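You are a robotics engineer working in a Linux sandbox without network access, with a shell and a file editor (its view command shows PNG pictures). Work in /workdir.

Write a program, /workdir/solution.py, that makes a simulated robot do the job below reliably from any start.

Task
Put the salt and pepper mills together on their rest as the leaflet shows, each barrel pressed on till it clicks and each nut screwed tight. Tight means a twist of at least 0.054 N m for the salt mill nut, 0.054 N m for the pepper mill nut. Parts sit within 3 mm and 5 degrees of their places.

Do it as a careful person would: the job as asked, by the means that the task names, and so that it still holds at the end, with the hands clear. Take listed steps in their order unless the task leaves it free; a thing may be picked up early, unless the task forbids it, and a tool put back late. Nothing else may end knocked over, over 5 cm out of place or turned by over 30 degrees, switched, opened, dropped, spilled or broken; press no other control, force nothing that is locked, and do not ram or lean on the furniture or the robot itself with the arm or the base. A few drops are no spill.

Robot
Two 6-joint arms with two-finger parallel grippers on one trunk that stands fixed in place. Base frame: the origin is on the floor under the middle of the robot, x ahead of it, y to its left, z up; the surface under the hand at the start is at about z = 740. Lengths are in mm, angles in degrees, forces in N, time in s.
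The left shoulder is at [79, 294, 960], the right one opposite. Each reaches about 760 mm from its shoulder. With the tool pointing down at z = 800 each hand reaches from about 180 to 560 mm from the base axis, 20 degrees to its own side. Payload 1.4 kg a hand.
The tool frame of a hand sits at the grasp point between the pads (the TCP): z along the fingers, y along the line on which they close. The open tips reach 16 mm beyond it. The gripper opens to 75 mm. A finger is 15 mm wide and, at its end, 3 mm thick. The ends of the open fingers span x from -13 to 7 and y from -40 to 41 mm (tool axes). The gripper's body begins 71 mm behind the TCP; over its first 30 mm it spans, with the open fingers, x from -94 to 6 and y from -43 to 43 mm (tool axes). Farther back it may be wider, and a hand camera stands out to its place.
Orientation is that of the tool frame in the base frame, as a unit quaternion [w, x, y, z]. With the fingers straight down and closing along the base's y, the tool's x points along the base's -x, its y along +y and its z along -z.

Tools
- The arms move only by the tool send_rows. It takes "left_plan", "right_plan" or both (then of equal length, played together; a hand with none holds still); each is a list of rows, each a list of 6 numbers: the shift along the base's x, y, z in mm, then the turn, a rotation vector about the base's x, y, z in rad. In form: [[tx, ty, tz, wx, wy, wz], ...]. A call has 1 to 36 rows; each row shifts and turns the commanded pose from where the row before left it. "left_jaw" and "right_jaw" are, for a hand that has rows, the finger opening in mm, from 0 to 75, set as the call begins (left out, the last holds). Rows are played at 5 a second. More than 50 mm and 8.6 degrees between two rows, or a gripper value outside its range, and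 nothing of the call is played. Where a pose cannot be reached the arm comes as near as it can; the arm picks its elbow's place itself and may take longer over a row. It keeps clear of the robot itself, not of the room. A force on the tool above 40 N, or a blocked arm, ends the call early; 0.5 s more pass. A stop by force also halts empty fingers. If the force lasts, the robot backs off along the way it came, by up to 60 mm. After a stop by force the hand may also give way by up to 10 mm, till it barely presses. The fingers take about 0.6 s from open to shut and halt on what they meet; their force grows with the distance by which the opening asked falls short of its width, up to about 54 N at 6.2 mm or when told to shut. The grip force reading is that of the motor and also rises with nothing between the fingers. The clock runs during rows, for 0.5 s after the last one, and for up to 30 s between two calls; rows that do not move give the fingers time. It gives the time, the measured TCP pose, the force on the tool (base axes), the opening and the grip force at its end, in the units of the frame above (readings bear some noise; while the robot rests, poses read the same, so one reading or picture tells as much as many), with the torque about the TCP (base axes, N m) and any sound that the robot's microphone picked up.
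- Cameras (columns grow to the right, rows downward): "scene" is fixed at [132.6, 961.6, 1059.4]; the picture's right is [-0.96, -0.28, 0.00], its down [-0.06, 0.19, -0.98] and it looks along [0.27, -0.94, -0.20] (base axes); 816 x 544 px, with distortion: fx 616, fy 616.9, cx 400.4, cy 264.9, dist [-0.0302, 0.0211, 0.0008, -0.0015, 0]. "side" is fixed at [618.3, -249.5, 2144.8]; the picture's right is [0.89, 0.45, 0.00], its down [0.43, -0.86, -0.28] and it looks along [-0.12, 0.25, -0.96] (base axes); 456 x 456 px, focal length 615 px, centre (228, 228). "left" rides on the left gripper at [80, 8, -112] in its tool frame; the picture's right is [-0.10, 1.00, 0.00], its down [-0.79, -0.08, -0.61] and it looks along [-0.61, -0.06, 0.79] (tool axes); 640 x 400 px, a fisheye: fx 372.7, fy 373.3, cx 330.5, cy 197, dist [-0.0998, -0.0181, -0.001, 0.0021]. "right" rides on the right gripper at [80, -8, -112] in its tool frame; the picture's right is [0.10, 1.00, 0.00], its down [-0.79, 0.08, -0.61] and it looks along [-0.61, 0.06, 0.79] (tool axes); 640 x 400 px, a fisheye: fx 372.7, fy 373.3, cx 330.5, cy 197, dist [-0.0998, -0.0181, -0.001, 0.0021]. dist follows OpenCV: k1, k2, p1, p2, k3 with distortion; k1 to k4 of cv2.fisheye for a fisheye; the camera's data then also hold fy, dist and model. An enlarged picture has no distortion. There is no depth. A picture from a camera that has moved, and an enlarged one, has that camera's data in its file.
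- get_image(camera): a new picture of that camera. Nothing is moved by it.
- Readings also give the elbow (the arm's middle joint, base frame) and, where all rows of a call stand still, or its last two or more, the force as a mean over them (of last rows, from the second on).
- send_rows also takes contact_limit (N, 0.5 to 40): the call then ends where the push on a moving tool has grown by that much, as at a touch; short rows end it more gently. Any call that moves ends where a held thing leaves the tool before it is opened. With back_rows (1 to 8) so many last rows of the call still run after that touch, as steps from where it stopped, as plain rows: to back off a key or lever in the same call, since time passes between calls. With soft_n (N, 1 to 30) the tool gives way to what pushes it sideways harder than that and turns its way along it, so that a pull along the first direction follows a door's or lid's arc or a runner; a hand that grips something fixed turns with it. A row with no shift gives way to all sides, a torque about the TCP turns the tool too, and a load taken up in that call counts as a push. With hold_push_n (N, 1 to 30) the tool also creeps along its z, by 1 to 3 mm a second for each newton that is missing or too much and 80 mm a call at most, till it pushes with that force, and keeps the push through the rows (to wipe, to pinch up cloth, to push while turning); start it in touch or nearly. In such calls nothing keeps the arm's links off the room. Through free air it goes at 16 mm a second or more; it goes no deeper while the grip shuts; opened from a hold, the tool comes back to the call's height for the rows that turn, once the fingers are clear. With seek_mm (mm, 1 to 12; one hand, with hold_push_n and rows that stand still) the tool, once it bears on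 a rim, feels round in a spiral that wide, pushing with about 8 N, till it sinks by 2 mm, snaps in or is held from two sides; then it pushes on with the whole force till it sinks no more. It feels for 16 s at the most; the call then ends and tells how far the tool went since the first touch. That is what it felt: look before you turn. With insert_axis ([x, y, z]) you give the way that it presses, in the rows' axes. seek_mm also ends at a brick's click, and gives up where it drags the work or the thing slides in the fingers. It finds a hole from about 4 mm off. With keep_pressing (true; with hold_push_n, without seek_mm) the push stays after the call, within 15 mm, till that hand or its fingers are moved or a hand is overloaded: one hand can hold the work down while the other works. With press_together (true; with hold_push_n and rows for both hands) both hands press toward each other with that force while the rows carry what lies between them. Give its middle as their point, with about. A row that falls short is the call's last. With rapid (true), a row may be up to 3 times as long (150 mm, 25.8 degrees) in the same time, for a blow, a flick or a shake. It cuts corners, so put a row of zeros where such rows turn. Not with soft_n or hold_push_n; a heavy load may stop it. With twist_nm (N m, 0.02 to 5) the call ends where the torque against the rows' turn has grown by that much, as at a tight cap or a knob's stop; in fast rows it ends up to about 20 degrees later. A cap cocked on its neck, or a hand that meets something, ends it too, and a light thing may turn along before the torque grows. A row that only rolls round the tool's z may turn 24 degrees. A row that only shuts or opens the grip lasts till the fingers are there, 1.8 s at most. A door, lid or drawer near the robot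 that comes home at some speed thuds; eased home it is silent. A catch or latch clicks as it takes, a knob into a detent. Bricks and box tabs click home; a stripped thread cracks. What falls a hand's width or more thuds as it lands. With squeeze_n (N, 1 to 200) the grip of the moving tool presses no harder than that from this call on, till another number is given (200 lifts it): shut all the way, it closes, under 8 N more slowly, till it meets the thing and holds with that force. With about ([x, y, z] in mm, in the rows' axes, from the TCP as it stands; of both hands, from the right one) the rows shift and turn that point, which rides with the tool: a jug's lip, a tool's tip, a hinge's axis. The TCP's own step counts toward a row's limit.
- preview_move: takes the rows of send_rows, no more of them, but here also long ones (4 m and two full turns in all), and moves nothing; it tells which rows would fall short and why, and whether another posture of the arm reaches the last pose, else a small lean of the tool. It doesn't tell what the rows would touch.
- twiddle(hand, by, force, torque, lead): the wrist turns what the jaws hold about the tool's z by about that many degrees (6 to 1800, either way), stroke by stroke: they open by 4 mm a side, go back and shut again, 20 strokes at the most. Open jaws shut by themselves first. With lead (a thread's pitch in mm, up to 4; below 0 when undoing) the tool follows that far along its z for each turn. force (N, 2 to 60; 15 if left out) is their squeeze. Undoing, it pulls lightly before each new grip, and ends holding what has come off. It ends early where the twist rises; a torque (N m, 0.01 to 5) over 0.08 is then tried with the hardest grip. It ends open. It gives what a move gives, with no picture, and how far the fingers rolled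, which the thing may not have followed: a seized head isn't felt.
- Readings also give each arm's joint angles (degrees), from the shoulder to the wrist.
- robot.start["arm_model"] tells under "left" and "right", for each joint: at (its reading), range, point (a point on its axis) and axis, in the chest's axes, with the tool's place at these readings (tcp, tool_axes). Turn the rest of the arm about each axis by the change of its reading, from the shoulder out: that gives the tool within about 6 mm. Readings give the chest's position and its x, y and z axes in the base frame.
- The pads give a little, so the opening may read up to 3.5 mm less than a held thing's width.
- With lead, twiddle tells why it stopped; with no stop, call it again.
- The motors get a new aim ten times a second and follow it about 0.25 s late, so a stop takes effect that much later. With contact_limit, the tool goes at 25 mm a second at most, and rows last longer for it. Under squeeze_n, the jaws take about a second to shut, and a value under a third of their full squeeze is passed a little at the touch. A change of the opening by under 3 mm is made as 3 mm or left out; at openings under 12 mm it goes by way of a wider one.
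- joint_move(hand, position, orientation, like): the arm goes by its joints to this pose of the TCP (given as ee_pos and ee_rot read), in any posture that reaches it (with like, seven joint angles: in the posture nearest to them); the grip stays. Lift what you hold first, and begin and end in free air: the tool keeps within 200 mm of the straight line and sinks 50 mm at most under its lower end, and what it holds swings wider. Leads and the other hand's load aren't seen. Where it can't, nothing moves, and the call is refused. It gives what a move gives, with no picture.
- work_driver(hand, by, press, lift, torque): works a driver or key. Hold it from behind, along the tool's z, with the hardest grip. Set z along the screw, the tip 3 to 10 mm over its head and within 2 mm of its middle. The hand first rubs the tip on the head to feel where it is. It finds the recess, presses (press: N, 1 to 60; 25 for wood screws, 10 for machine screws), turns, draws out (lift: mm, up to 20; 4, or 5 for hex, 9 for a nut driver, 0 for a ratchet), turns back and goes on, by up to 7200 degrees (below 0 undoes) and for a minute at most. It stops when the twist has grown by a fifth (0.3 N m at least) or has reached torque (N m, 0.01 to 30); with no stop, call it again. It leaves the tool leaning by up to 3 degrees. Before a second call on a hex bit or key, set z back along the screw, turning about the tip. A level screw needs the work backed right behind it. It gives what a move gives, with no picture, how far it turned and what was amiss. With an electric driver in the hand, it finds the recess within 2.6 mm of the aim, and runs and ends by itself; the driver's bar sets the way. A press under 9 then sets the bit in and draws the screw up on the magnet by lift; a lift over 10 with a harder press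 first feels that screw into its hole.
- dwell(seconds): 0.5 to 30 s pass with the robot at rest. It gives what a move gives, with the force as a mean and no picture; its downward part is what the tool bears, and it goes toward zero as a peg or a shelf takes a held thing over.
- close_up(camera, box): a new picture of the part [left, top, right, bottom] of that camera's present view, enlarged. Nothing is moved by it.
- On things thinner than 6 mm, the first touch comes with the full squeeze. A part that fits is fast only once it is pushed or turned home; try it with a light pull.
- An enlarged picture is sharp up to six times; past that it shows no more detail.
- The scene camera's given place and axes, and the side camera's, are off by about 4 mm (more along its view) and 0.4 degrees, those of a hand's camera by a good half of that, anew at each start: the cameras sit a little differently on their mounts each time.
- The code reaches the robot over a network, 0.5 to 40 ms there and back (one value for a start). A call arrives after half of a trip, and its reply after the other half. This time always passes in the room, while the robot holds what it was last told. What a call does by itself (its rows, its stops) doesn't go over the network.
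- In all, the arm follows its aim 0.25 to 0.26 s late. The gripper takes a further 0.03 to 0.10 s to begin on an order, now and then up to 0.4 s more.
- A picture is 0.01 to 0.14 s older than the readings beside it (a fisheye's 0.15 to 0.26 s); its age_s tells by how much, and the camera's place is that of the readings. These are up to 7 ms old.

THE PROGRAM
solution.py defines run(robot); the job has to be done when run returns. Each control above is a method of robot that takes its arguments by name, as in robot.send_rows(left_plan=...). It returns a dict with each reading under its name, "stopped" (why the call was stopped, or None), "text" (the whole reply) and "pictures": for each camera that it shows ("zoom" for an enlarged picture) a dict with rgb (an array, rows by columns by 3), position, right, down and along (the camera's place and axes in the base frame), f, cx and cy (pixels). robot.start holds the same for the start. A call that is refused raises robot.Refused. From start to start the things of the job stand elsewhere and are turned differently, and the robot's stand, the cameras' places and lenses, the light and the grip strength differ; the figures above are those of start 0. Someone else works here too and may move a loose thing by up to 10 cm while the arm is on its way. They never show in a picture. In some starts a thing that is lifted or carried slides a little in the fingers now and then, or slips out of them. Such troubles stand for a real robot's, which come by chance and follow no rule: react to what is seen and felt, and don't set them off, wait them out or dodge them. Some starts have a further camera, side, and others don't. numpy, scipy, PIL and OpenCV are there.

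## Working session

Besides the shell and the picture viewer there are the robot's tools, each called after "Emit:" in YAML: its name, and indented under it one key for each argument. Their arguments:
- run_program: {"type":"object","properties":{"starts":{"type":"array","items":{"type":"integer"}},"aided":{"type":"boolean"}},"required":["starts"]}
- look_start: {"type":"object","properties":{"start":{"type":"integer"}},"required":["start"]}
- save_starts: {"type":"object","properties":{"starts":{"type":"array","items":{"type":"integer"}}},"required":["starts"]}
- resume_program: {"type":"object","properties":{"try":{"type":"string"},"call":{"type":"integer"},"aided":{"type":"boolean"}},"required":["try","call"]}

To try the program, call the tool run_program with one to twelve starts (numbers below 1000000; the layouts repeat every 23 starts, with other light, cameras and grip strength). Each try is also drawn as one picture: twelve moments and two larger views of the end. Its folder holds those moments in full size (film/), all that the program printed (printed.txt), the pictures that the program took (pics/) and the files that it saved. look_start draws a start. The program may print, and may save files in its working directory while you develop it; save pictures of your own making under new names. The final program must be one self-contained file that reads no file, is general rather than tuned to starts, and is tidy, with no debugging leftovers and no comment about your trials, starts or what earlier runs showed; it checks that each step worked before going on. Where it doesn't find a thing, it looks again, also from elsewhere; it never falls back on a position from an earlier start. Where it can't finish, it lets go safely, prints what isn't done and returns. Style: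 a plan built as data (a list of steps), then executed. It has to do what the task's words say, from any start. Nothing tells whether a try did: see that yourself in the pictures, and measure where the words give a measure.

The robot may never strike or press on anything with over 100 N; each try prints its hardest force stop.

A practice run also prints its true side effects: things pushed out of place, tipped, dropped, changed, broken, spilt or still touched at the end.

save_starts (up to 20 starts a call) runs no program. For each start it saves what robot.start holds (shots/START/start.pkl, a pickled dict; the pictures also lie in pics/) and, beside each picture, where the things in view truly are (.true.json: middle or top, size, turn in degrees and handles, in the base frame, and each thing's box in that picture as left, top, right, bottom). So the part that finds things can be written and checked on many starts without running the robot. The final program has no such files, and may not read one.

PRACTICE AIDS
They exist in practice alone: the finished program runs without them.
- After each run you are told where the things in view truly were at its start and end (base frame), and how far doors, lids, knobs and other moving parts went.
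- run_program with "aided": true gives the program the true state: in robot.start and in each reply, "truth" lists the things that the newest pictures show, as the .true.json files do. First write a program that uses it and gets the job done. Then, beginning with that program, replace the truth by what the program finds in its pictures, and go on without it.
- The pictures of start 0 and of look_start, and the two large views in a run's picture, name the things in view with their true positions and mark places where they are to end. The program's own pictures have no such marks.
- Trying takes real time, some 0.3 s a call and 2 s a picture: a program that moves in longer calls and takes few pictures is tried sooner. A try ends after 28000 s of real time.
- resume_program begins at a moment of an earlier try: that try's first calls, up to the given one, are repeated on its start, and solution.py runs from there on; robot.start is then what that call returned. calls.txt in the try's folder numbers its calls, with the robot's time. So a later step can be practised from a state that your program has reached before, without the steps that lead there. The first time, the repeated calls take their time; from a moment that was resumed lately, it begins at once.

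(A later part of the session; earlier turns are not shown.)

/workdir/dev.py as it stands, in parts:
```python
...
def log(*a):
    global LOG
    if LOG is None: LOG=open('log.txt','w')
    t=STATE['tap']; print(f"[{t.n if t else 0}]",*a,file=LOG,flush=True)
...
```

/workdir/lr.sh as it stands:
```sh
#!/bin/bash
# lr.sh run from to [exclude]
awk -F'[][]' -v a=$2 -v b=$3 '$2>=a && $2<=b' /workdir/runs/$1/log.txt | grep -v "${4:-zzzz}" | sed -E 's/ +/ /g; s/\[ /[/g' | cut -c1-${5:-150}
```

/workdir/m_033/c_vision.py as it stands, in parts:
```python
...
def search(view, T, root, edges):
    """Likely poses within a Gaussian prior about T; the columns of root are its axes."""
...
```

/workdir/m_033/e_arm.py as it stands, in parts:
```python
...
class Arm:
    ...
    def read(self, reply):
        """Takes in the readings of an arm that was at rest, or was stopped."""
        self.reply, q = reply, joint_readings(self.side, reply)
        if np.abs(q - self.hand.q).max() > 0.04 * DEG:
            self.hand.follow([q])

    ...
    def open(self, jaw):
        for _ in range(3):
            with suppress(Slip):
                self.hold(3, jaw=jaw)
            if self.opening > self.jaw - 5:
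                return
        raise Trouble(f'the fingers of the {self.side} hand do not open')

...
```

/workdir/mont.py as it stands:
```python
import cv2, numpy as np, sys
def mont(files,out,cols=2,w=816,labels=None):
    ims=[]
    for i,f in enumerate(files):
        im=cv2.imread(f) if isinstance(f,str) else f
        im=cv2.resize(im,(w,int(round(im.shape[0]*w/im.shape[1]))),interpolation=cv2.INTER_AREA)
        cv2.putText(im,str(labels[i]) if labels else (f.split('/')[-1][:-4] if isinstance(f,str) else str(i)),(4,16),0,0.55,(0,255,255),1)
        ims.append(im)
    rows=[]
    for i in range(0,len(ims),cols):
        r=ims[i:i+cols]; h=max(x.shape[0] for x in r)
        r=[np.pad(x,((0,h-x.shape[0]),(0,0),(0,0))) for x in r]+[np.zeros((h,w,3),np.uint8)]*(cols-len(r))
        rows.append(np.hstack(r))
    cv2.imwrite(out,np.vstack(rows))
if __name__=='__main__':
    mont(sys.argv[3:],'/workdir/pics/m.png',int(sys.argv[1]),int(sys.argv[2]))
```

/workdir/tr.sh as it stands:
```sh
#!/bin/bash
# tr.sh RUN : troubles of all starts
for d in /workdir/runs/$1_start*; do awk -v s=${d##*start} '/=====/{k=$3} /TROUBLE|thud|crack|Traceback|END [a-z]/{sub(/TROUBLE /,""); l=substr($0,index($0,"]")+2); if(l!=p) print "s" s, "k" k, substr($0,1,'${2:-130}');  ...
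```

View /workdir/pics/m.png

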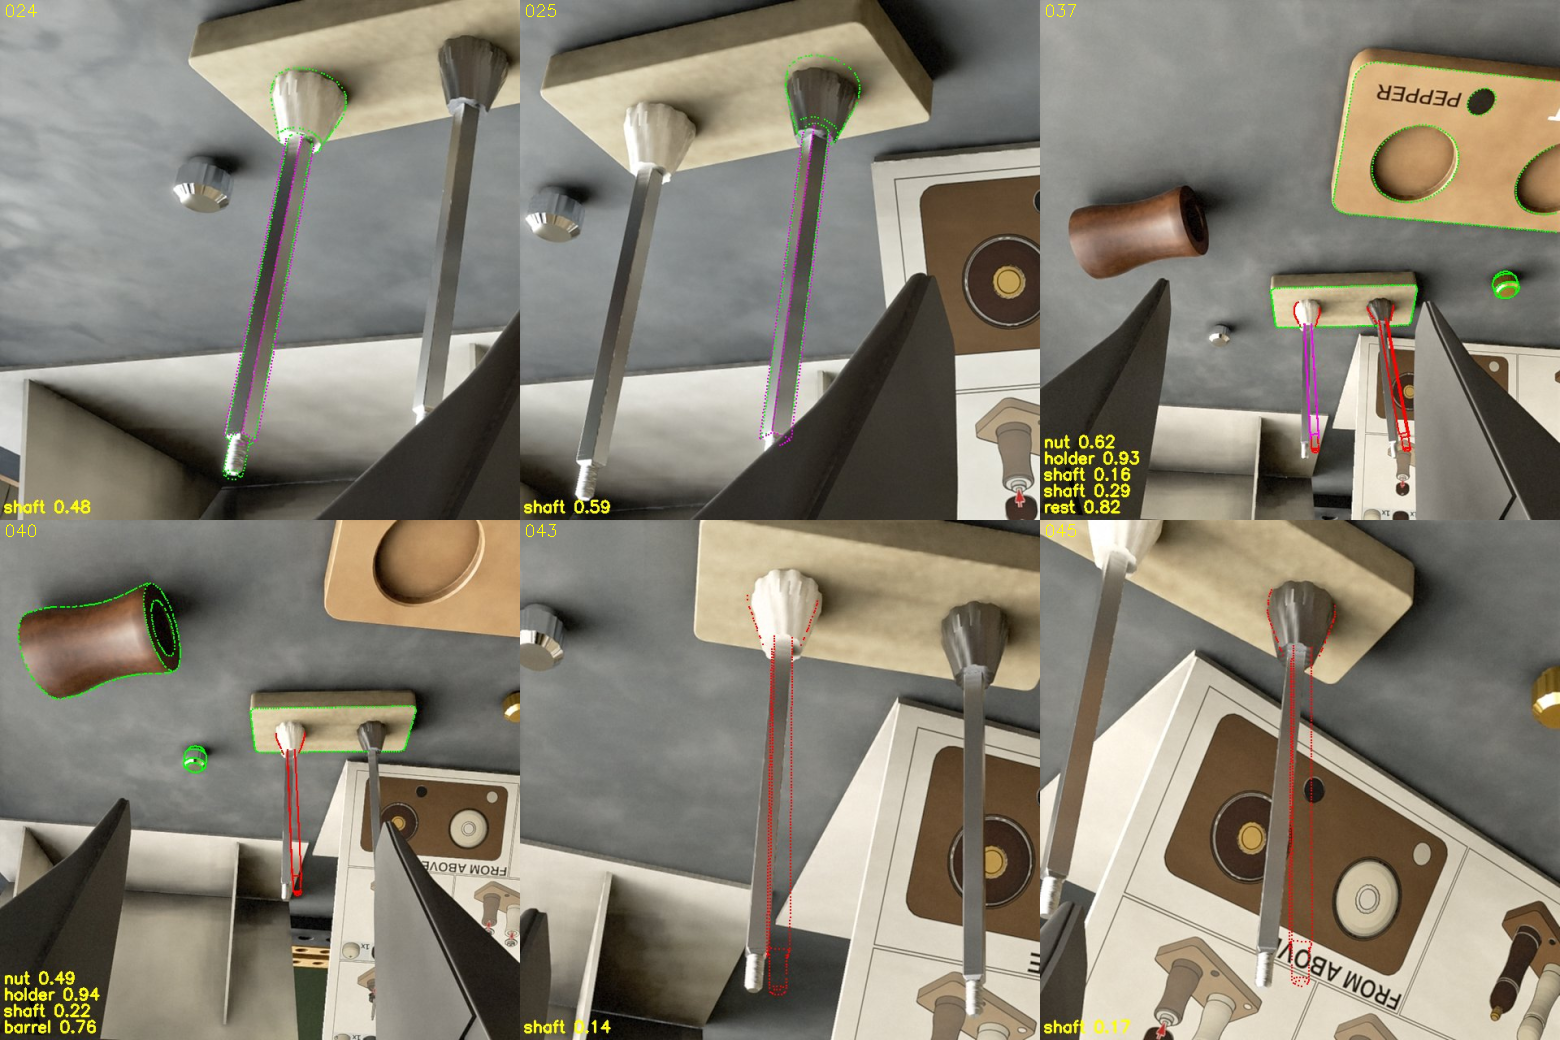

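```bash
cd /workdir && ./lr.sh 033_start212 385 460 "key" 170
```

```text
[387] v156 r see sleeve 0.62 s2 n129 d[-0.5 -0.4 0. -0.6 0.8] 
[387] v157 l see sleeve 0.79 s1 n79 d[1.5 1.7 0.8 0.4 0.4] 
[387] v158 r see shaft 0.71 s4 n132 d[0.2 -0.4 0.7 1.1 -1.2] 
[387] v159 l see shaft 0.72 s12 n145 d[1.2 -3.7 -4.3 1. 0.3] 
[387] line_up miss [4.8 -0.3 10.3] turn [0.1 0.1 -0.2]
[390] v160 r see sleeve 0.64 s1 n128 d[-0.5 -0.4 0.1 -0.3 0.4] 
[390] v161 l see sleeve 0.88 s1 n49 d[0.6 -2.1 -1.2 0.1 -0.2] 
[390] v162 r see shaft 0.69 s1 n181 d[-4.5 -4. 1.5 -1.2 1.4] 
[390] v163 l see shaft 0.76 s13 n204 d[0.3 -3.1 -3.3 0.6 0.5] 
[390] line_up miss [-0.6 0.1 -5.8] turn [-0.8 0.7 -0.1]
[391] lower 134.7 p0 miss [-1.8 -0. -2. ] F [2.1 2.2 0.2]
[392] lower 131.2 p0 miss [-1.8 0.2 -1.2] F [3.4 4. 0. ]
[393] lower 131.2 p0 miss [-1.5 0.4 -2.5] F [0.9 0.6 0.6]
[394] lower 131.2 p0 miss [-0.2 -0.7 -2.1] F [-1.2 -0.8 0.2]
[395] lower 127.6 p0 miss [0.1 -0.3 -0.2] F [-2.9 -1.7 -0.2]
[396] lower 125.1 p0 miss [-0.1 -0.6 3.1] F [-1. -0.9 -0.6]
[397] lower 122.6 p0 miss [1.9 0.5 5. ] F [-2.7 -2.7 -1.3]
[398] lower 124.1 p1 miss [-1.3 -2.6 -1.6] F [-3.6 -2.1 -0.9]
[399] lower 121.0 p0 miss [0.2 -0.1 4.2] F [1.9 2.6 0.2]
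[400] lower 121.7 p1 miss [-1.1 -1.5 -3.5] F [1.6 1.4 -0.2]
[401] lower 116.7 p0 miss [0.7 1. -1.4] F [3. 2.9 -0.1]
[402] lower 113.8 p0 miss [1.2 0.9 -0. ] F [-1.3 -1.6 -0.1]
[403] lower 111.3 p0 miss [1.7 1.5 0.9] F [3.4 3.8 1.9]
[404] lower 108.8 p0 miss [2.5 2.2 2.4] F [-0.3 -0.8 0.5]
[405] lower 106.3 p0 miss [1.8 1.1 1.6] F [3.1 3.5 1.2]
[406] lower 42.5 p0 miss [14. 12.1 40.3] F [-0.4 -1.7 6.2]
[407] lower 40.0 p0 miss [7. 5. 36.8] F [-0.7 -1.2 2.2]
[408] lower 37.5 p0 miss [6.9 5. 25.8] F [-0.2 -1.1 2. ]
[409] lower 35.0 p0 miss [6.7 5.2 28. ] F [0.4 -0.6 1.4]
[410] lower 59.5 p1 miss [1.5 1. 4.6] F [1.1 1.2 -0.2]
[411] lower 60.6 p2 miss [0.9 0.6 3.6] F [1. 1.2 0. ]
[412] lower 60.8 p3 miss [-0.2 0.1 3. ] F [2.2 2.4 0.9]
[413] wiggle 63.8 -> 64.3 [4.1 3.6 0.2]
[414] wiggle 63.8 -> 63.6 [0.3 0.8 -0.3]
[415] wiggle 63.8 -> 64.4 [3.5 3.9 0.4]
[415] TROUBLE the sleeve is held up 64 mm above its seat
[419] v164 r see sleeve 0.82 s1 n101 d[-1.5 -1.4 0.4 -3. 3.4] MOVED
[419] place 0.7309343375877932 True [488.2 131.2 815.3]
[421] WATCH cost 1.5 dist 300 from vertical 69 own 73 apart 97
[424] v165 r see sleeve 0.81 s0 n94 d[-0.1 -0. -0. -0.1 0.5] 
[424] v166 l see sleeve 0.91 s1 n64 d[1.2 1.9 1. 0.3 -0.4] 
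[424] v167 r see shaft 0.32 s5 n128 d[9.4 3.4 -0.8 1.9 -3.9] 
[424] v168 l see shaft 0.05 s1 n129 d[-3.8 3.7 1.5 0.7 0.9] 
[424] line_up miss [-1.5 2.7 8.2] turn [-0. 0.5 0. ]
[427] v169 r see sleeve 0.80 s0 n102 d[-0.2 -0.2 0.1 -0.1 0.1] 
[427] v170 l see sleeve 0.74 s0 n52 d[-0.4 0.5 0.2 -0. -0.3] 
[427] v171 r see shaft 0.45 s10 n130 d[-10.4 -9.9 2. -1.5 1.4] MOVED
[427] v172 l see shaft 0.06 s1 n147 d[-0.7 -0.2 1.3 -0.6 -0.3] 
[427] line_up miss [2.2 3.8 0.9] turn [-0.2 0.3 -0. ]
[430] v173 r see sleeve 0.82 s0 n98 d[-0.1 -0.1 0. 0. -0. ] 
[430] v174 l see sleeve 0.77 s1 n49 d[0.2 -0.6 -0.5 -0.1 -0.2] 
[430] v175 r see shaft 0.54 s14 n156 d[-5.7 -5.5 4.2 0.3 -0.4] 
[430] v176 l see shaft 0.07 s2 n160 d[0.5 3. -0.9 1.3 0.4] 
[430] line_up miss [1.3 2.1 -4.6] turn [-0.4 0.4 0. ]
[431] lower 135.9 p0 miss [-1.3 -1.1 -2.2] F [1.3 2.2 1.3]
[432] lower 129.7 p0 miss [-0.4 -0.7 -0.8] F [1.6 -0.1 0.2]
[433] lower 127.2 p0 miss [0. -0.1 1.7] F [0.7 1.4 -0.3]
[434] lower 124.7 p0 miss [1.4 1.1 5.2] F [2.4 2.5 0.8]
[435] lower 126.5 p1 miss [-1.7 -2.1 -2.2] F [0.6 -0.2 -0.1]
[436] lower 122.8 p0 miss [0.8 0. 3.6] F [-0.1 0.6 0.4]
[437] lower 122.9 p1 miss [-1.9 -2.6 -3.1] F [0. 0.7 1.1]
[438] lower 118.3 p0 miss [0.6 -0.4 3.7] F [-1.1 -1.9 0.3]
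[439] lower 118.5 p1 miss [-1.5 -2.3 -3. ] F [-2.4 -2.2 -0.1]
[440] lower 114.1 p0 miss [1.1 0.4 4.6] F [0.4 0.7 0.8]
[441] lower 115.1 p1 miss [-1.2 -2.2 -1.7] F [1. 0.3 0. ]
[442] lower 112.0 p0 miss [0.6 -0.4 2.8] F [-1.1 0.2 -0.5]
[443] lower 109.5 p0 miss [1.3 0.9 5.3] F [-0.5 -0.9 -0.1]
[444] lower 111.3 p1 miss [-1.2 -2.1 -2. ] F [2.3 3.3 0. ]
[445] lower 107.8 p0 miss [-0.5 0.2 2.3] F [1. 0.8 1.2]
[446] lower 105.3 p0 miss [0. 0.7 4.4] F [-0.4 -0.3 0.4]
[447] lower 106.3 p1 miss [-2. -1.3 -2. ] F [0.2 0.9 -0.3]
[448] lower 42.5 p0 miss [1.3 1. 5.1] F [-0.5 -0.8 0.4]
[449] lower 40.0 p0 miss [1.3 1. 6.6] F [-0.1 0.2 0.8]
[450] lower 37.5 p0 miss [0.9 0.6 3.9] F [0.5 0. 0.1]
[451] lower 35.0 p0 miss [1. 0.5 4.8] F [1.1 1.7 -0.2]
[452] lower 32.5 p0 miss [1.1 0.6 5.1] F [-0.4 0.9 0.4]
[453] lower 30.0 p0 miss [1.2 0.6 5.8] F [1.2 0.4 0.5]
[454] lower 27.5 p0 miss [1.4 0.7 5. ] F [-0.7 -0.2 0.7]
[454] met 32.47560285172449
[459] v177 r see sleeve 0.28 s7 n113 d[-1.7 1.5 -1. 0. -0.4] 
[459] SEATED salt sleeve [0.1 0.6 -0.1] tilt 0.3 TRUE 
[459] ===== 11 fit the pepper mill's sleeve clock 656 real 953 cpu 84
[459] PLAN sleeve at [337. 36. 751.] right pitch 30 bearing 50 pick 0.6 total 0.9
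```

```bash
cd /workdir && ./lr.sh 033_start212 505 670 "key" 170
```

```text
[505] v189 r see rest 0.74 s3 n155 d[0.1 0.5 0.2 -0.1 0.1] 
[505] v189 r see sleeve 0.84 s9 n136 d[0.2 -0.8 1.5 -0.5 0.2] 
[505] SEATED pepper sleeve [0.9 0.1 1.1] tilt 0.3 TRUE 
[505] ===== 12 fit the salt mill's barrel clock 712 real 1030 cpu 88
[505] PLAN barrel at [547.9 300.9 766.3] left pitch 54 bearing 0 pick 1.0 total 2.0
[508] v190 l see barrel 0.98 s12 n215 d[1.2 2.1 -0.9 -0.1 -0.3] 
[510] v191 l see barrel 0.98 s6 n217 d[0.2 0.7 -0.2 -0.3 -0.1] 
[516] grip barrel 46.1 off [-1. 0.3 0.6] force [0.1 0.1 0.3] pads on part [1.1 0.3 46.4]
[519] v192 l see barrel 0.92 s2 n176 d[-0.1 -0.2 -0.5 -0.2 0.1] 
[519] place 0.9591977392535763 True [488.3 131.3 782.3]
[522] v193 l see barrel 0.85 s2 n141 d[0.5 -0.3 -0.1 0. 0. ] 
[522] line_up miss [0.9 4.5 7.2] turn [-0.2 0.8 0.3]
[524] v194 l see barrel 0.82 s1 n142 d[0.3 -0.2 -0.1 0. -0. ] 
[524] v194 l see shaft 0.06 s1 n76 d[-2.5 2. 0.3 0.1 1. ] 
[525] v195 l see shaft 0.06 s0 n79 d[0.8 -0.4 0.4 -0.1 -0.4] 
[526] v196 l see shaft 0.21 s7 n84 d[0.8 -0.9 6.1 -4.7 2.4] MOVED
[526] line_up miss [-3.3 1.6 -3.9] turn [0.5 0.5 -0.2]
[528] v197 l see barrel 0.83 s1 n141 d[0.2 -0.1 -0.1 0. 0. ] 
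[528] v197 l see shaft 0.05 s0 n70 d[-1.8 -0.1 0.4 0.1 0.7] 
[529] v198 l see shaft 0.05 s0 n76 d[0.3 -0.9 0.5 -0.4 -0. ] 
[530] v199 l see shaft 0.21 s7 n89 d[2.4 -1.6 5.2 -4.9 2.4] MOVED
[530] line_up miss [-2. 1.5 -3. ] turn [0.3 0.3 0.1]
[531] WATCH cost 0.9 dist 350 from vertical 61 own 67 apart 86
[534] v200 r see rest 0.58 s1 n180 d[0.1 -0.7 -0.4 -0. 0.2] 
[534] v201 l see barrel 0.83 s1 n138 d[0.2 0. 0.1 0.1 -0.1] 
[534] v202 r see barrel 0.98 s1 n140 d[0.4 -0.8 0.4 -0.1 -0.2] 
[534] v203 l see foot 0.09 s1 n188 d[-0.2 -0.6 0.1 -0.3 0.2] 
[534] v204 r see foot 0.09 s1 n284 d[-0.2 -0.8 0.5 0.1 -0.1] 
[535] v205 l see foot 0.08 s1 n200 d[-0.1 -0.6 0.1 -0.3 0.2] 
[536] v206 l see foot 0.17 s12 n141 d[0.9 -0.5 5.7 8. 19. ] MOVED
[536] line_up miss [-0.6 -4.3 0.4] turn [-0.1 -0.1 -0.2]
[539] v207 r see rest 0.59 s3 n180 d[0.4 0.1 0. 0.1 0.1] 
[539] v208 l see barrel 0.81 s1 n140 d[0.1 0. 0.1 0.1 -0.1] 
[539] v209 r see barrel 0.95 s4 n136 d[0.4 -0.5 0.6 -0.1 -0.2] 
[539] v210 l see foot 0.08 s1 n189 d[-0. 0.5 -0.2 -0.1 -0. ] 
[539] v211 r see foot 0.10 s0 n280 d[0.1 0. -0.1 -0. -0. ] 
[540] v212 l see foot 0.07 s0 n207 d[0.2 -0. -0.1 -0.1 0.1] 
[541] v213 l see foot 0.07 s0 n194 d[0. 0.2 0. 0.2 -0.1] 
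[541] line_up miss [0.4 -1.7 0.1] turn [-0.2 -0.1 -0.1]
[542] lower 21.9 p0 miss [3.2 -2.4 4.9] F [-2.3 1.5 1.3]
[543] lower 23.3 p1 miss [4. -1.4 3.6] F [-0.2 -0.7 0.4]
[544] lower 23.4 p2 miss [3.3 -1.4 2.5] F [-1.4 -0.3 2.3]
[545] lower 18.4 p0 miss [6.7 -2.6 8.4] F [-0.7 0.6 1.4]
[546] lower 23.4 p1 miss [6.2 -2.5 3.2] F [0.7 -0.9 2.3]
[547] lower 23.0 p2 miss [5.6 -2.9 3.2] F [-0.8 -0.1 1.6]
[548] lower 22.7 p3 miss [4.8 -3.3 2.7] F [0.1 0.4 2.8]
[549] wiggle 25.5 -> 25.6 [0.6 -1.1 1.9]
[550] wiggle 25.5 -> 25.3 [0.2 -1.1 1.2]
[551] wiggle 25.5 -> 24.7 [0.4 0. 2.4]
[551] TROUBLE the barrel is held up 25 mm above its seat
[556] v214 l see barrel 0.80 s2 n174 d[-5.4 1.7 -0. 1.3 3.8] MOVED
[556] place 1.1927272600852292 True [488.2 131.2 782.4]
[559] v215 l see barrel 0.81 s0 n139 d[0.1 -0. 0. -0.1 -0.1] 
[559] line_up miss [-0.3 4.1 0.4] turn [0.6 1.3 -0.1]
[561] v216 l see barrel 0.80 s0 n140 d[0.1 -0. 0. -0. -0.1] 
[561] line_up miss [-3.8 0.4 -3.4] turn [0.6 0.8 -0.3]
[563] v217 l see barrel 0.81 s0 n137 d[0. -0. 0. -0.1 -0.1] 
[563] line_up miss [-1. -0.7 -1.1] turn [0.1 0.1 -0. ]
[564] WATCH cost 1.4 dist 350 from vertical 69 own 70 apart 80
[567] v218 r see rest 0.57 s1 n97 d[0.8 2.4 -1. -0.4 -0.3] MOVED
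[567] v219 l see barrel 0.86 s18 n137 d[0.2 -0.6 0.2 -0.4 -0.1] 
[567] v220 r see barrel 0.98 s5 n134 d[0.5 -1.6 1.8 -0.1 -0.2] 
[567] v221 l see foot 0.07 s0 n110 d[-0.1 -0.2 0. -0.1 -0. ] 
[567] v222 r see foot 0.25 s3 n272 d[-0.2 0.9 -0.2 -0.3 -3.2] MOVED
[568] v223 l see foot 0.07 s0 n118 d[0.2 -0.4 0. -0.1 -0.1] 
[569] v224 l see foot 0.07 s1 n92 d[-0. -0.5 0.3 -0. -0. ] 
[569] line_up miss [0.2 -5.8 1.2] turn [-0.8 -0.8 0. ]
[572] v225 r see rest 0.51 s1 n132 d[-0.1 -0.3 -0. 0.1 -0.1] 
[572] v226 l see barrel 0.84 s12 n142 d[0.2 -0.5 0.2 -0.3 -0.1] 
[572] v227 r see barrel 0.95 s2 n137 d[-0.8 -0.9 0.3 -0.1 0.1] 
[572] v228 l see foot 0.09 s2 n174 d[-0.4 -0.7 0.5 0.1 -0. ] 
[572] v229 r see foot 0.27 s3 n254 d[-0.9 1.3 0.6 -0.4 -1.3] MOVED
[573] v230 l see foot 0.08 s1 n177 d[-0.1 0.3 -0.1 -0.2 0. ] 
[574] v231 l see foot 0.17 s8 n175 d[0.4 0.5 8.8 5. 15.5] MOVED
[574] line_up miss [-0.5 -1.5 -0.7] turn [-0.5 -0.4 -0. ]
[575] lower 22.3 p0 miss [0.1 -1. 4.5] F [-0.5 0.3 0.6]
[576] lower 23.3 p1 miss [0.4 -0.8 3.2] F [-1.2 0.4 0.8]
[577] lower 23.0 p2 miss [-0.1 -1.4 2.9] F [-1.3 -0.7 3.8]
[578] lower 22.4 p3 miss [-0.2 -1.9 2.7] F [0. 0.2 4. ]
[579] wiggle 25.1 -> 25.6 [2.2 -1.5 0.9]
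[580] wiggle 25.1 -> 25.3 [-0.3 -0.8 2.5]
[581] wiggle 25.1 -> 25.4 [1. -0.5 1. ]
[581] TROUBLE the barrel is held up 25 mm above its seat
[587] v232 l see barrel 0.87 s2 n180 d[0.3 -0.3 5.4 -0.1 3.6] MOVED
[589] lower 12.6 p0 miss [-0.4 -0.1 -0.9] F [1.1 -0.3 -0.7]
[590] lower 10.1 p0 miss [0.1 -0.1 0. ] F [-1.1 -0.2 0.5]
[591] lower 7.6 p0 miss [0.8 -0.3 0.3] F [-0.9 0.7 -0.1]
[592] lower 5.1 p0 miss [0.4 -0.2 -1.1] F [-1. 0.3 -0.2]
[593] lower 2.5 p0 miss [0.3 0. -1.2] F [-1.8 -1. 0.6]
[594] lower -0.2 p0 miss [0.3 -0.2 0.6] F [0.7 0.3 1. ]
[595] lower -2.7 p0 miss [0.2 -0.1 2.9] F [-0.5 0.6 0.8]
[596] lower -5.2 p0 miss [-1. -0. 4.1] F [-0.5 -0.3 3.1]
[600] v233 l see barrel 0.94 s4 n223 d[0.8 0.4 0.8 0. 0.6] 
[600] PLAN barrel at [309. 290.3 766.3] left pitch 54 bearing 0 pick 0.3 total 1.2
[602] v234 l see barrel 0.98 s4 n212 d[0.1 -0.8 -0.1 -0.1 0.2] 
[604] v235 l see barrel 0.94 s1 n215 d[0. -0.1 -0. -0. 0.2] 
[607] grip barrel 46.1 off [-0.8 -1.2 1.5] force [-0.3 0. 0.1] pads on part [1.7 -1.2 45.7]
[610] v236 l see barrel 0.88 s10 n159 d[-0.6 0.9 0.1 0.7 0.4] 
[610] place 0.9524158801555009 True [488.2 134. 782.2]
[612] v237 l see barrel 0.82 s2 n130 d[0.2 -0.1 -0.1 -0.2 0.1] 
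[612] line_up miss [-1.5 4.3 1.7] turn [0.5 1.2 -0.2]
[614] v238 l see barrel 0.84 s1 n131 d[0.2 -0.1 -0.1 -0.2 0.1] 
[614] v238 l see shaft 0.05 s0 n68 d[-0.2 0.7 -0.2 -0. 0.1] 
[615] v239 l see shaft 0.07 s3 n72 d[4.2 0.7 -0.3 -0.6 -0.8] 
[616] v240 l see shaft 0.18 s5 n82 d[3.6 -1.8 2.9 -4.2 2. ] MOVED
[616] line_up miss [-1.1 1.7 -2.6] turn [0.3 0.4 0.3]
[617] WATCH cost 2.4 dist 300 from vertical 77 own 67 apart 70
[620] v241 r see rest 0.54 s7 n102 d[1.2 1.7 -0.6 -0.6 -0.6] 
[620] v242 l see barrel 0.83 s2 n127 d[-0.2 0.1 0.1 -0.2 0.1] 
[620] v243 r see barrel 0.90 s8 n142 d[-0.5 -2.2 0.7 0.3 0.4] 
[620] v244 l see foot 0.07 s2 n188 d[-0.5 -0.9 0.2 -0.1 0.1] 
[620] v245 r see foot 0.38 s5 n217 d[0.7 -0.4 0.8 -3. 2.7] MOVED
[620] v246 l see foot 0.06 s1 n197 d[0.6 0.5 -0.2 0.2 -0.1] 
[620] line_up miss [-4.8 -7.2 0.7] turn [-0.2 -0.1 -0.1]
[623] v247 r see rest 0.48 s5 n121 d[0.8 0.6 -0. -0.2 -0.3] 
[623] v248 l see barrel 0.83 s1 n131 d[-0.2 0.1 0.1 -0.2 0. ] 
[623] v249 r see barrel 0.93 s5 n142 d[-0.8 -1.2 0.4 0.2 0.3] 
[623] v250 l see foot 0.08 s3 n195 d[-0.9 -0.9 0.3 0.3 -0.1] 
[623] v251 r see foot 0.38 s3 n205 d[-0.1 -0.4 0.5 -2. 2.7] MOVED
[623] v252 l see foot 0.07 s1 n195 d[0.3 0.5 -0.1 0.4 0.1] 
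[623] line_up miss [-4.7 -5.4 0.6] turn [-0.7 -0. -0.4]
[626] v253 r see rest 0.43 s2 n113 d[0.3 0.1 -0.2 -0.1 -0.2] 
[626] v254 l see barrel 0.83 s1 n129 d[-0.1 0.1 0.1 -0.2 -0. ] 
[626] v255 r see barrel 0.94 s4 n143 d[-0.7 -1. 0.3 0.1 0.3] 
[626] v256 l see foot 0.08 s2 n189 d[-0.7 -1. 0.3 -0.3 0.2] 
[626] v257 r see foot 0.29 s3 n247 d[-1.4 -1. 1.8 -0.5 2.3] MOVED
[627] v258 l see foot 0.08 s2 n203 d[-0.8 -0.9 0.3 -0.1 0.1] 
[628] v259 l see foot 0.18 s3 n200 d[-0.3 0.4 9.3 6.5 6.6] MOVED
[628] line_up miss [-2.5 -2.6 0.9] turn [-0.6 -0.2 -0.4]
[630] lower 22.2 p0 miss [2.2 -2.1 3.9] F [-2.9 -0.5 2.2]
[631] lower 17.2 p0 miss [6.1 -2.8 8.9] F [-0.7 -1.5 1.8]
[632] lower 22.6 p1 miss [5.7 -3. 3.6] F [0.5 -0.5 1.1]
[633] lower 22.7 p2 miss [5.1 -3. 2.9] F [0.8 -0.4 2.5]
[634] lower 22.1 p3 miss [4.8 -2.6 2.7] F [0.5 -0.6 4.3]
[635] wiggle 24.7 -> 25.2 [-0.4 -0.2 1.9]
[636] wiggle 24.7 -> 25.0 [0.2 -1.6 1.7]
[637] wiggle 24.7 -> 25.1 [1.3 0. 1.7]
[637] TROUBLE the barrel is held up 25 mm above its seat
[637] ===== 10 fit the salt mill's sleeve clock 932 real 1450 cpu 105
[644] v260 l see barrel 0.86 s10 n178 d[2.9 -1.3 12.6 -6.1 6. ] MOVED
[646] lower 11.2 p0 miss [-1. -1.1 -1.4] F [1.9 0.3 -1. ]
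[647] lower 11.2 p0 miss [-0.9 -0.1 -1.7] F [-0.7 -0.2 -0.2]
[648] lower 8.0 p0 miss [0.8 -0.2 0. ] F [-0.7 -0.5 0.1]
[649] lower 5.5 p0 miss [0.8 -0.3 0.6] F [-0.4 0.1 -0.3]
[650] lower 3.0 p0 miss [0.1 -0.2 0.7] F [0. -0.2 0.1]
[651] lower 0.5 p0 miss [-0. -0.2 1. ] F [-1.3 0.1 -0.3]
[652] lower -2.0 p0 miss [-0.3 -0.1 2.2] F [-1.2 -0.2 2.5]
[653] lower -4.5 p0 miss [-0.8 -0.3 4.4] F [-1.4 0.8 3.3]
[654] lower -3.6 p1 miss [-0.6 0.2 3.4] F [-0.1 -0.4 2.1]
[655] lower -3.7 p2 miss [-0.8 0.5 3.1] F [-0.5 -1.4 4.1]
[656] lower -4.1 p3 miss [-0.6 0.4 3.3] F [-1.5 0.6 5.3]
[660] v261 l see barrel 0.95 s5 n223 d[-3. 2.9 1. -0.1 0.2] 
[660] PLAN sleeve at [493.8 138.6 792. ] left pitch -24 bearing 60 pick 0.8 total 1.8
[663] v262 l see rest 0.58 s2 n111 d[0.2 -5.1 -0.6 -0. 0.2] MOVED
[663] v262 l see sleeve 0.10 s1 n115 d[0.5 0.3 -1.2 0. 0.6] 
[664] v263 l see rest 0.65 s1 n106 d[-0. 0. -0.5 0.4 0.3] 
[664] v263 l see sleeve 0.44 s7 n92 d[3.6 3.2 7.7 -6.2 8. ] MOVED
[664] TROUBLE the sleeve is not where it should be
[664] ===== 8 fit the salt mill's ring clock 981 real 1515 cpu 108
[668] v264 l see rest 0.66 s3 n119 d[-2.6 0.2 -0.2 0. -0.1] 
[668] v264 l see sleeve 0.11 s2 n136 d[0.4 -0.3 -1.1 -0.9 0.1] 
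[669] v265 l see rest 0.69 s2 n121 d[-0.3 -0. 0.3 0.1 0. ] 
[669] v265 l see sleeve 0.21 s3 n112 d[-1.8 -2.9 -9.2 -7.1 2.6] MOVED
```

```bash
cd /workdir && d=runs/033_start212/v; python3 mont.py 4 400 $d/158.jpg $d/159.jpg $d/162.jpg $d/163.jpg $d/164.jpg $d/167.jpg $d/168.jpg $d/172.jpg $d/177.jpg $d/196.jpg $d/204.jpg $d/206.jpg; ./lr.sh 033_start212 369 387 key 170; ./lr.sh 033_start212 195 214 key 170
```

```text
[369] v149 r see rest 0.78 s1 n142 d[0. 0. -0.3 -0. -0.1] 
[369] v150 l see rest 0.77 s2 n88 d[-0. 0.1 -0.4 0.2 0.1] 
[369] v151 r see ring 0.79 s11 n94 d[0.9 -0.9 0.3 0. -0.1] 
[369] v152 l see ring 0.81 s3 n97 d[0.2 0.5 -0. -0.3 -0.4] 
[369] SEATED pepper ring [-0.9 -1. 0.1] tilt 0.2 TRUE 
[369] ===== 10 fit the salt mill's sleeve clock 536 real 782 cpu 78
[369] PLAN sleeve at [590.6 -212. 751.1] right pitch 45 bearing 10 pick 1.1 total 1.6
[372] v153 r see sleeve 0.91 s2 n211 d[-1.4 -0.6 -0. -0.1 -0.3] 
[374] v154 r see sleeve 0.90 s1 n196 d[-0.8 -0.1 0.3 0. -0.4] 
[380] grip sleeve 13.6 off [-0.8 -0.8 0.8] force [-0.5 0.1 0.3] pads on part [1.2 -0.6 15. ]
[383] v155 r see sleeve 0.73 s1 n129 d[-0.9 -0.3 -0.1 0.2 -0.4] 
[383] place 0.5224339661748563 True [488.1 131.2 815.3]
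[384] WATCH cost 1.3 dist 300 from vertical 61 own 68 apart 101
[387] v156 r see sleeve 0.62 s2 n129 d[-0.5 -0.4 0. -0.6 0.8] 
[387] v157 l see sleeve 0.79 s1 n79 d[1.5 1.7 0.8 0.4 0.4] 
[387] v158 r see shaft 0.71 s4 n132 d[0.2 -0.4 0.7 1.1 -1.2] 
[387] v159 l see shaft 0.72 s12 n145 d[1.2 -3.7 -4.3 1. 0.3] 
[387] line_up miss [4.8 -0.3 10.3] turn [0.1 0.1 -0.2]
[195] lower 39.4 p0 miss [-1.4 -3.2 -8.7] F [2.4 1.9 -1.1]
[196] lower 26.6 p0 miss [-0.5 -1. -3.7] F [1. 0.4 -0.8]
[197] lower 19.0 p0 miss [1.6 2.2 1.1] F [2.9 3.5 -0.5]
[198] lower 19.0 p0 miss [-0.4 0.1 -1.8] F [-3.7 -3. -1.5]
[199] lower 15.7 p0 miss [0.5 1. 0.8] F [-2.7 -4.1 -1.5]
[200] lower 13.2 p0 miss [0.2 1.1 1.1] F [3.7 2.4 0.1]
[201] lower 13.2 p0 miss [-1.5 -0.6 -3.9] F [2.9 2.5 -0.7]
[202] lower 7.8 p0 miss [-1.1 -0.4 -0.7] F [-1. 0.4 0.1]
[203] lower 5.3 p0 miss [-1.1 -0.1 -1.2] F [-0.4 0.6 -0.5]
[204] lower 2.6 p0 miss [-0.4 -0.3 0. ] F [0. 0.6 0.6]
[205] lower 0.1 p0 miss [-0.4 -0.6 0.8] F [-3.7 -3.8 -0.6]
[206] lower -2.4 p0 miss [-0.3 -0.4 3.6] F [-1. -0.5 0.1]
[207] lower -2.3 p1 miss [0. 0.2 3.3] F [0.6 0.9 2.7]
[208] lower -2.5 p2 miss [-0.2 -0.3 3.2] F [1.6 2.5 1.9]
[209] lower -2.8 p3 miss [-0.4 -0.3 2.5] F [-1.8 -0.8 2.8]
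[209] met -0.24979484442985722
[214] v90 l see rest 0.74 s6 n196 d[-0.3 0.3 0.1 0.1 -0.4] 
[214] v91 r see rest 0.86 s3 n161 d[-0.3 0.5 -0.7 -0.1 -0.1] 
[214] v92 l see shaft 0.45 s9 n137 d[9.6 -6.9 -1.1 -5.8 -6.9] 
[214] v93 r see shaft 0.72 s1 n364 d[1.6 2.6 -0.2 1.5 -1. ] 
[214] SEATED salt shaft [0.6 0.8 0.8] tilt 0.2 TRUE 
[214] ===== 7 fit the pepper mill's shaft clock 325 real 499 cpu 59
[214] PLAN shaft at [588.4 -43.9 828.3] right pitch 30 bearing 270 pick 0.5 total 0.6
```

View /workdir/pics/m.png

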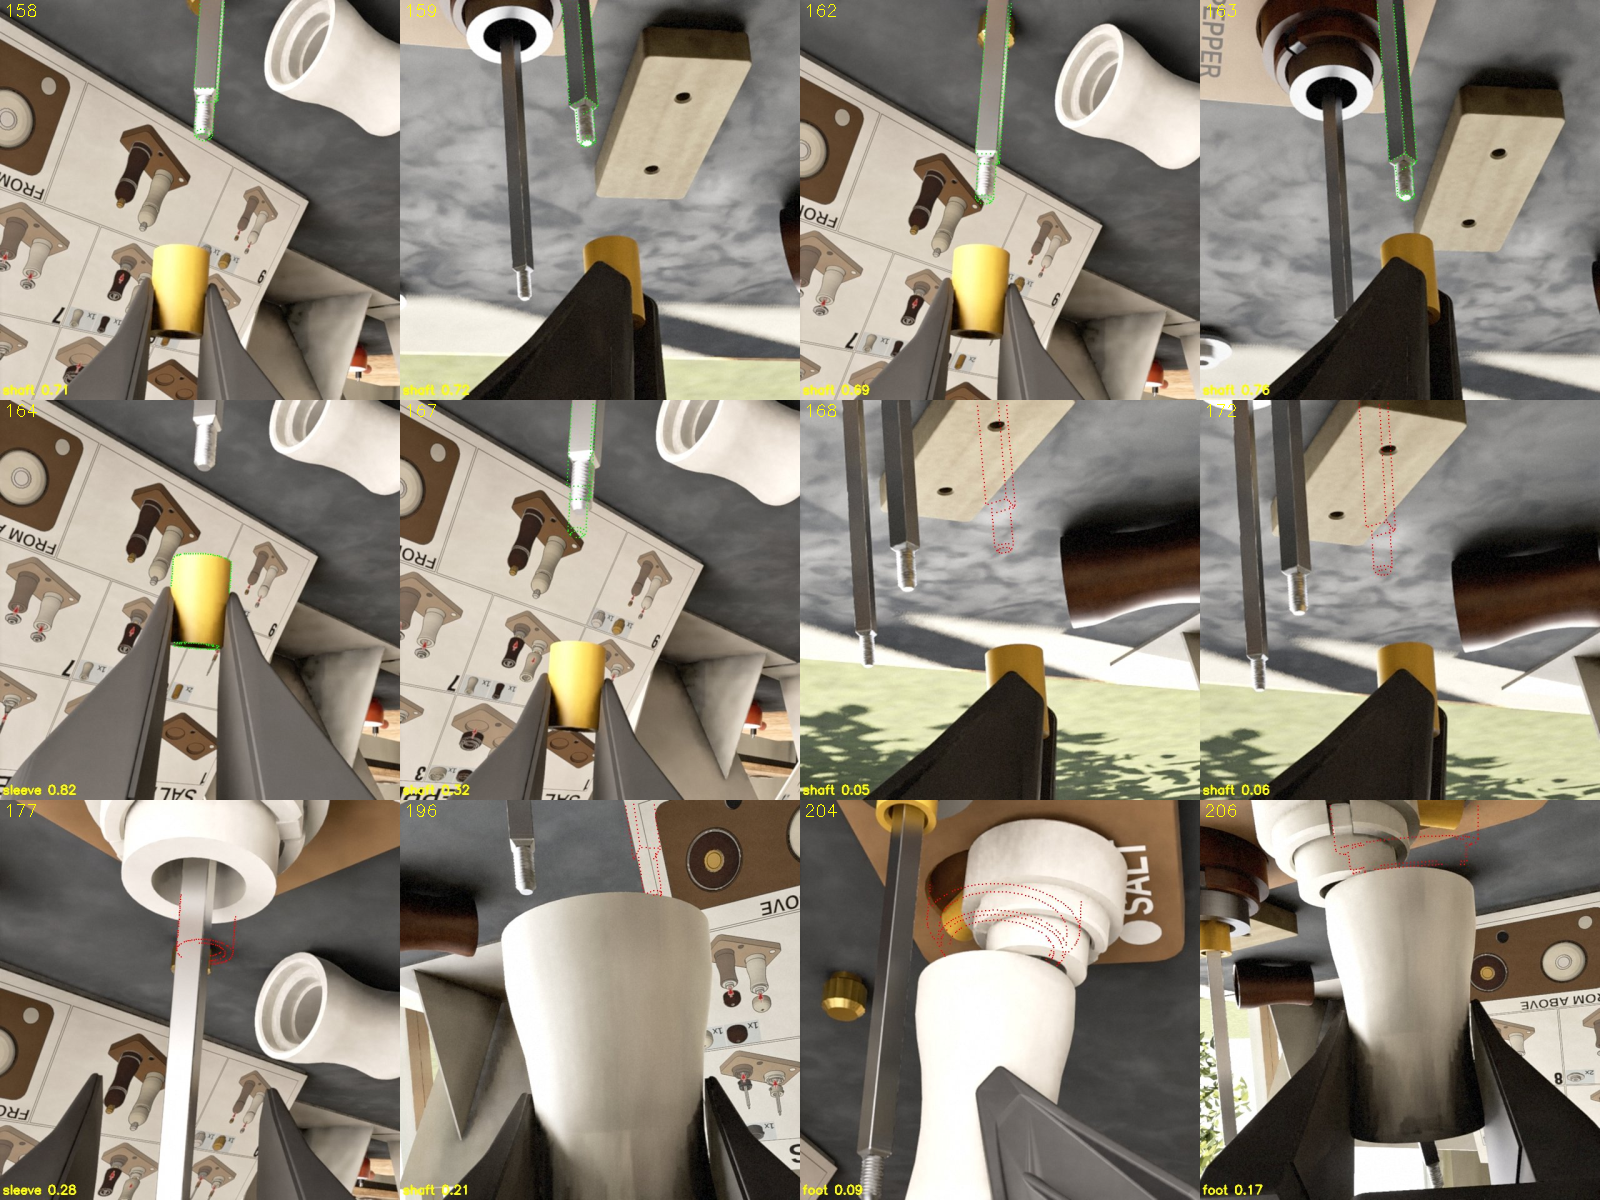

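```bash
cd /workdir && cat > t_far.py <<'EOF'
import re,glob,sys,numpy as np,collections
rows=collections.defaultdict(list)
for d in sorted(glob.glob('runs/03[0-9]_start*')+glob.glob('runs/02[6-9]_start*')):
    try: L=open(d+'/log.txt').read().split('\n')
    except: continue
    kind=None; prev=None
    for l in L:
        m=re.search(r'grip (\w+)',l)
        if m: kind=m[1]
        m=re.search(r'\[(\d+)\] +lower (\S+) p(\d) miss \[(.*?)\] F \[(.*?)\]',l)
        if m:
            h=float(m[2]); miss=np.array(m[4].split(),float)
            if prev is not None and prev-h>12 and m[3]=='0': rows[kind].append((d[5:],m[1],prev,h,*miss))
            prev=h
        elif 'lower' not in l: prev=None
for k,v in rows.items():
    a=np.array([r[2:] for r in v]); lat=np.hypot(a[:,2],a[:,3])
    print(k,len(v),'len',np.percentile(a[:,0]-a[:,1],[10,50,90]).round(),'lat',np.percentile(lat,[50,90,100]).round(1),'lag',np.percentile(a[:,4],[10,50,90,100]).round(1))
    for r,x in zip(v,lat):
        if x>4.5 or r[-1]>8: print('    ',r[0],r[1],np.round(r[2:],1))
EOF
python3 t_far.py; for r in 030 031 032 033; do ./tr.sh $r 110; done | grep "held up" 
```

```text
sleeve 126 len [61. 63. 65.] lat [ 1.1  2.4 18.5] lag [ 1.   2.6  6.4 40.3]
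     027_start47 450 [104.2  42.5   1.4   1.1   9.5]
     030_start117 555 [104.5  42.5   4.5   3.9  16.9]
     030_start123 484 [105.9  42.5   1.5  -0.8   9.3]
     031_start149 438 [102.7  42.5   8.9   9.8  35.9]
     032_start163 374 [105.8  42.5   1.    0.4   9.3]
     033_start212 406 [106.3  42.5  14.   12.1  40.3]
head 120 len [14. 17. 21.] lat [0.8 1.5 9.4] lag [-1.5  1.9  6.  12.5]
     026_start42 872 [25.2 10.   5.8 -0.7 12. ]
     026_start42 969 [28.3 10.   6.2 -0.2 11.6]
     027_start56 895 [27.2 10.   1.3 -3.1 11.3]
     030_start119 866 [31.8 10.   7.4 -5.8 11.6]
     030_start134 824 [25.3 10.   4.7 -1.3 12.3]
     031_start155 806 [29.1 10.   4.1 -2.8 11.8]
     032_start174 835 [26.7 10.   6.1  1.9 10.9]
     032_start180 869 [27.7 10.   5.9 -1.9 12.5]
collar 17 len [12. 13. 15.] lat [0.8 1.1 1.2] lag [-4.1 -1.8 -0.2  0.3]
shaft 9 len [13. 14. 16.] lat [1.6 3.5 3.7] lag [-10.   -7.   -2.3   3.4]
s115 k5 [244] the shaft is held up 14 mm above its seat
s115 k5 [369] the shaft is held up 3 mm above its seat
s120 k5 [209] the shaft is held up 11 mm above its seat
s123 k19 [935] the nut is held up 7 mm above its seat
s124 k19 [972] the nut is held up 7 mm above its seat
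s154 k6 [264] the shaft is held up 11 mm above its seat
s168 k7 [331] the shaft is held up 18 mm above its seat
s168 k7 [364] the shaft is held up 7 mm above its seat
s169 k7 [301] the shaft is held up 11 mm above its seat
s210 k6 [191] the shaft is held up 11 mm above its seat
s212 k10 [415] the sleeve is held up 64 mm above its seat
s212 k12 [551] the barrel is held up 25 mm above its seat
s222 k6 [243] the shaft is held up 10 mm above its seat
```

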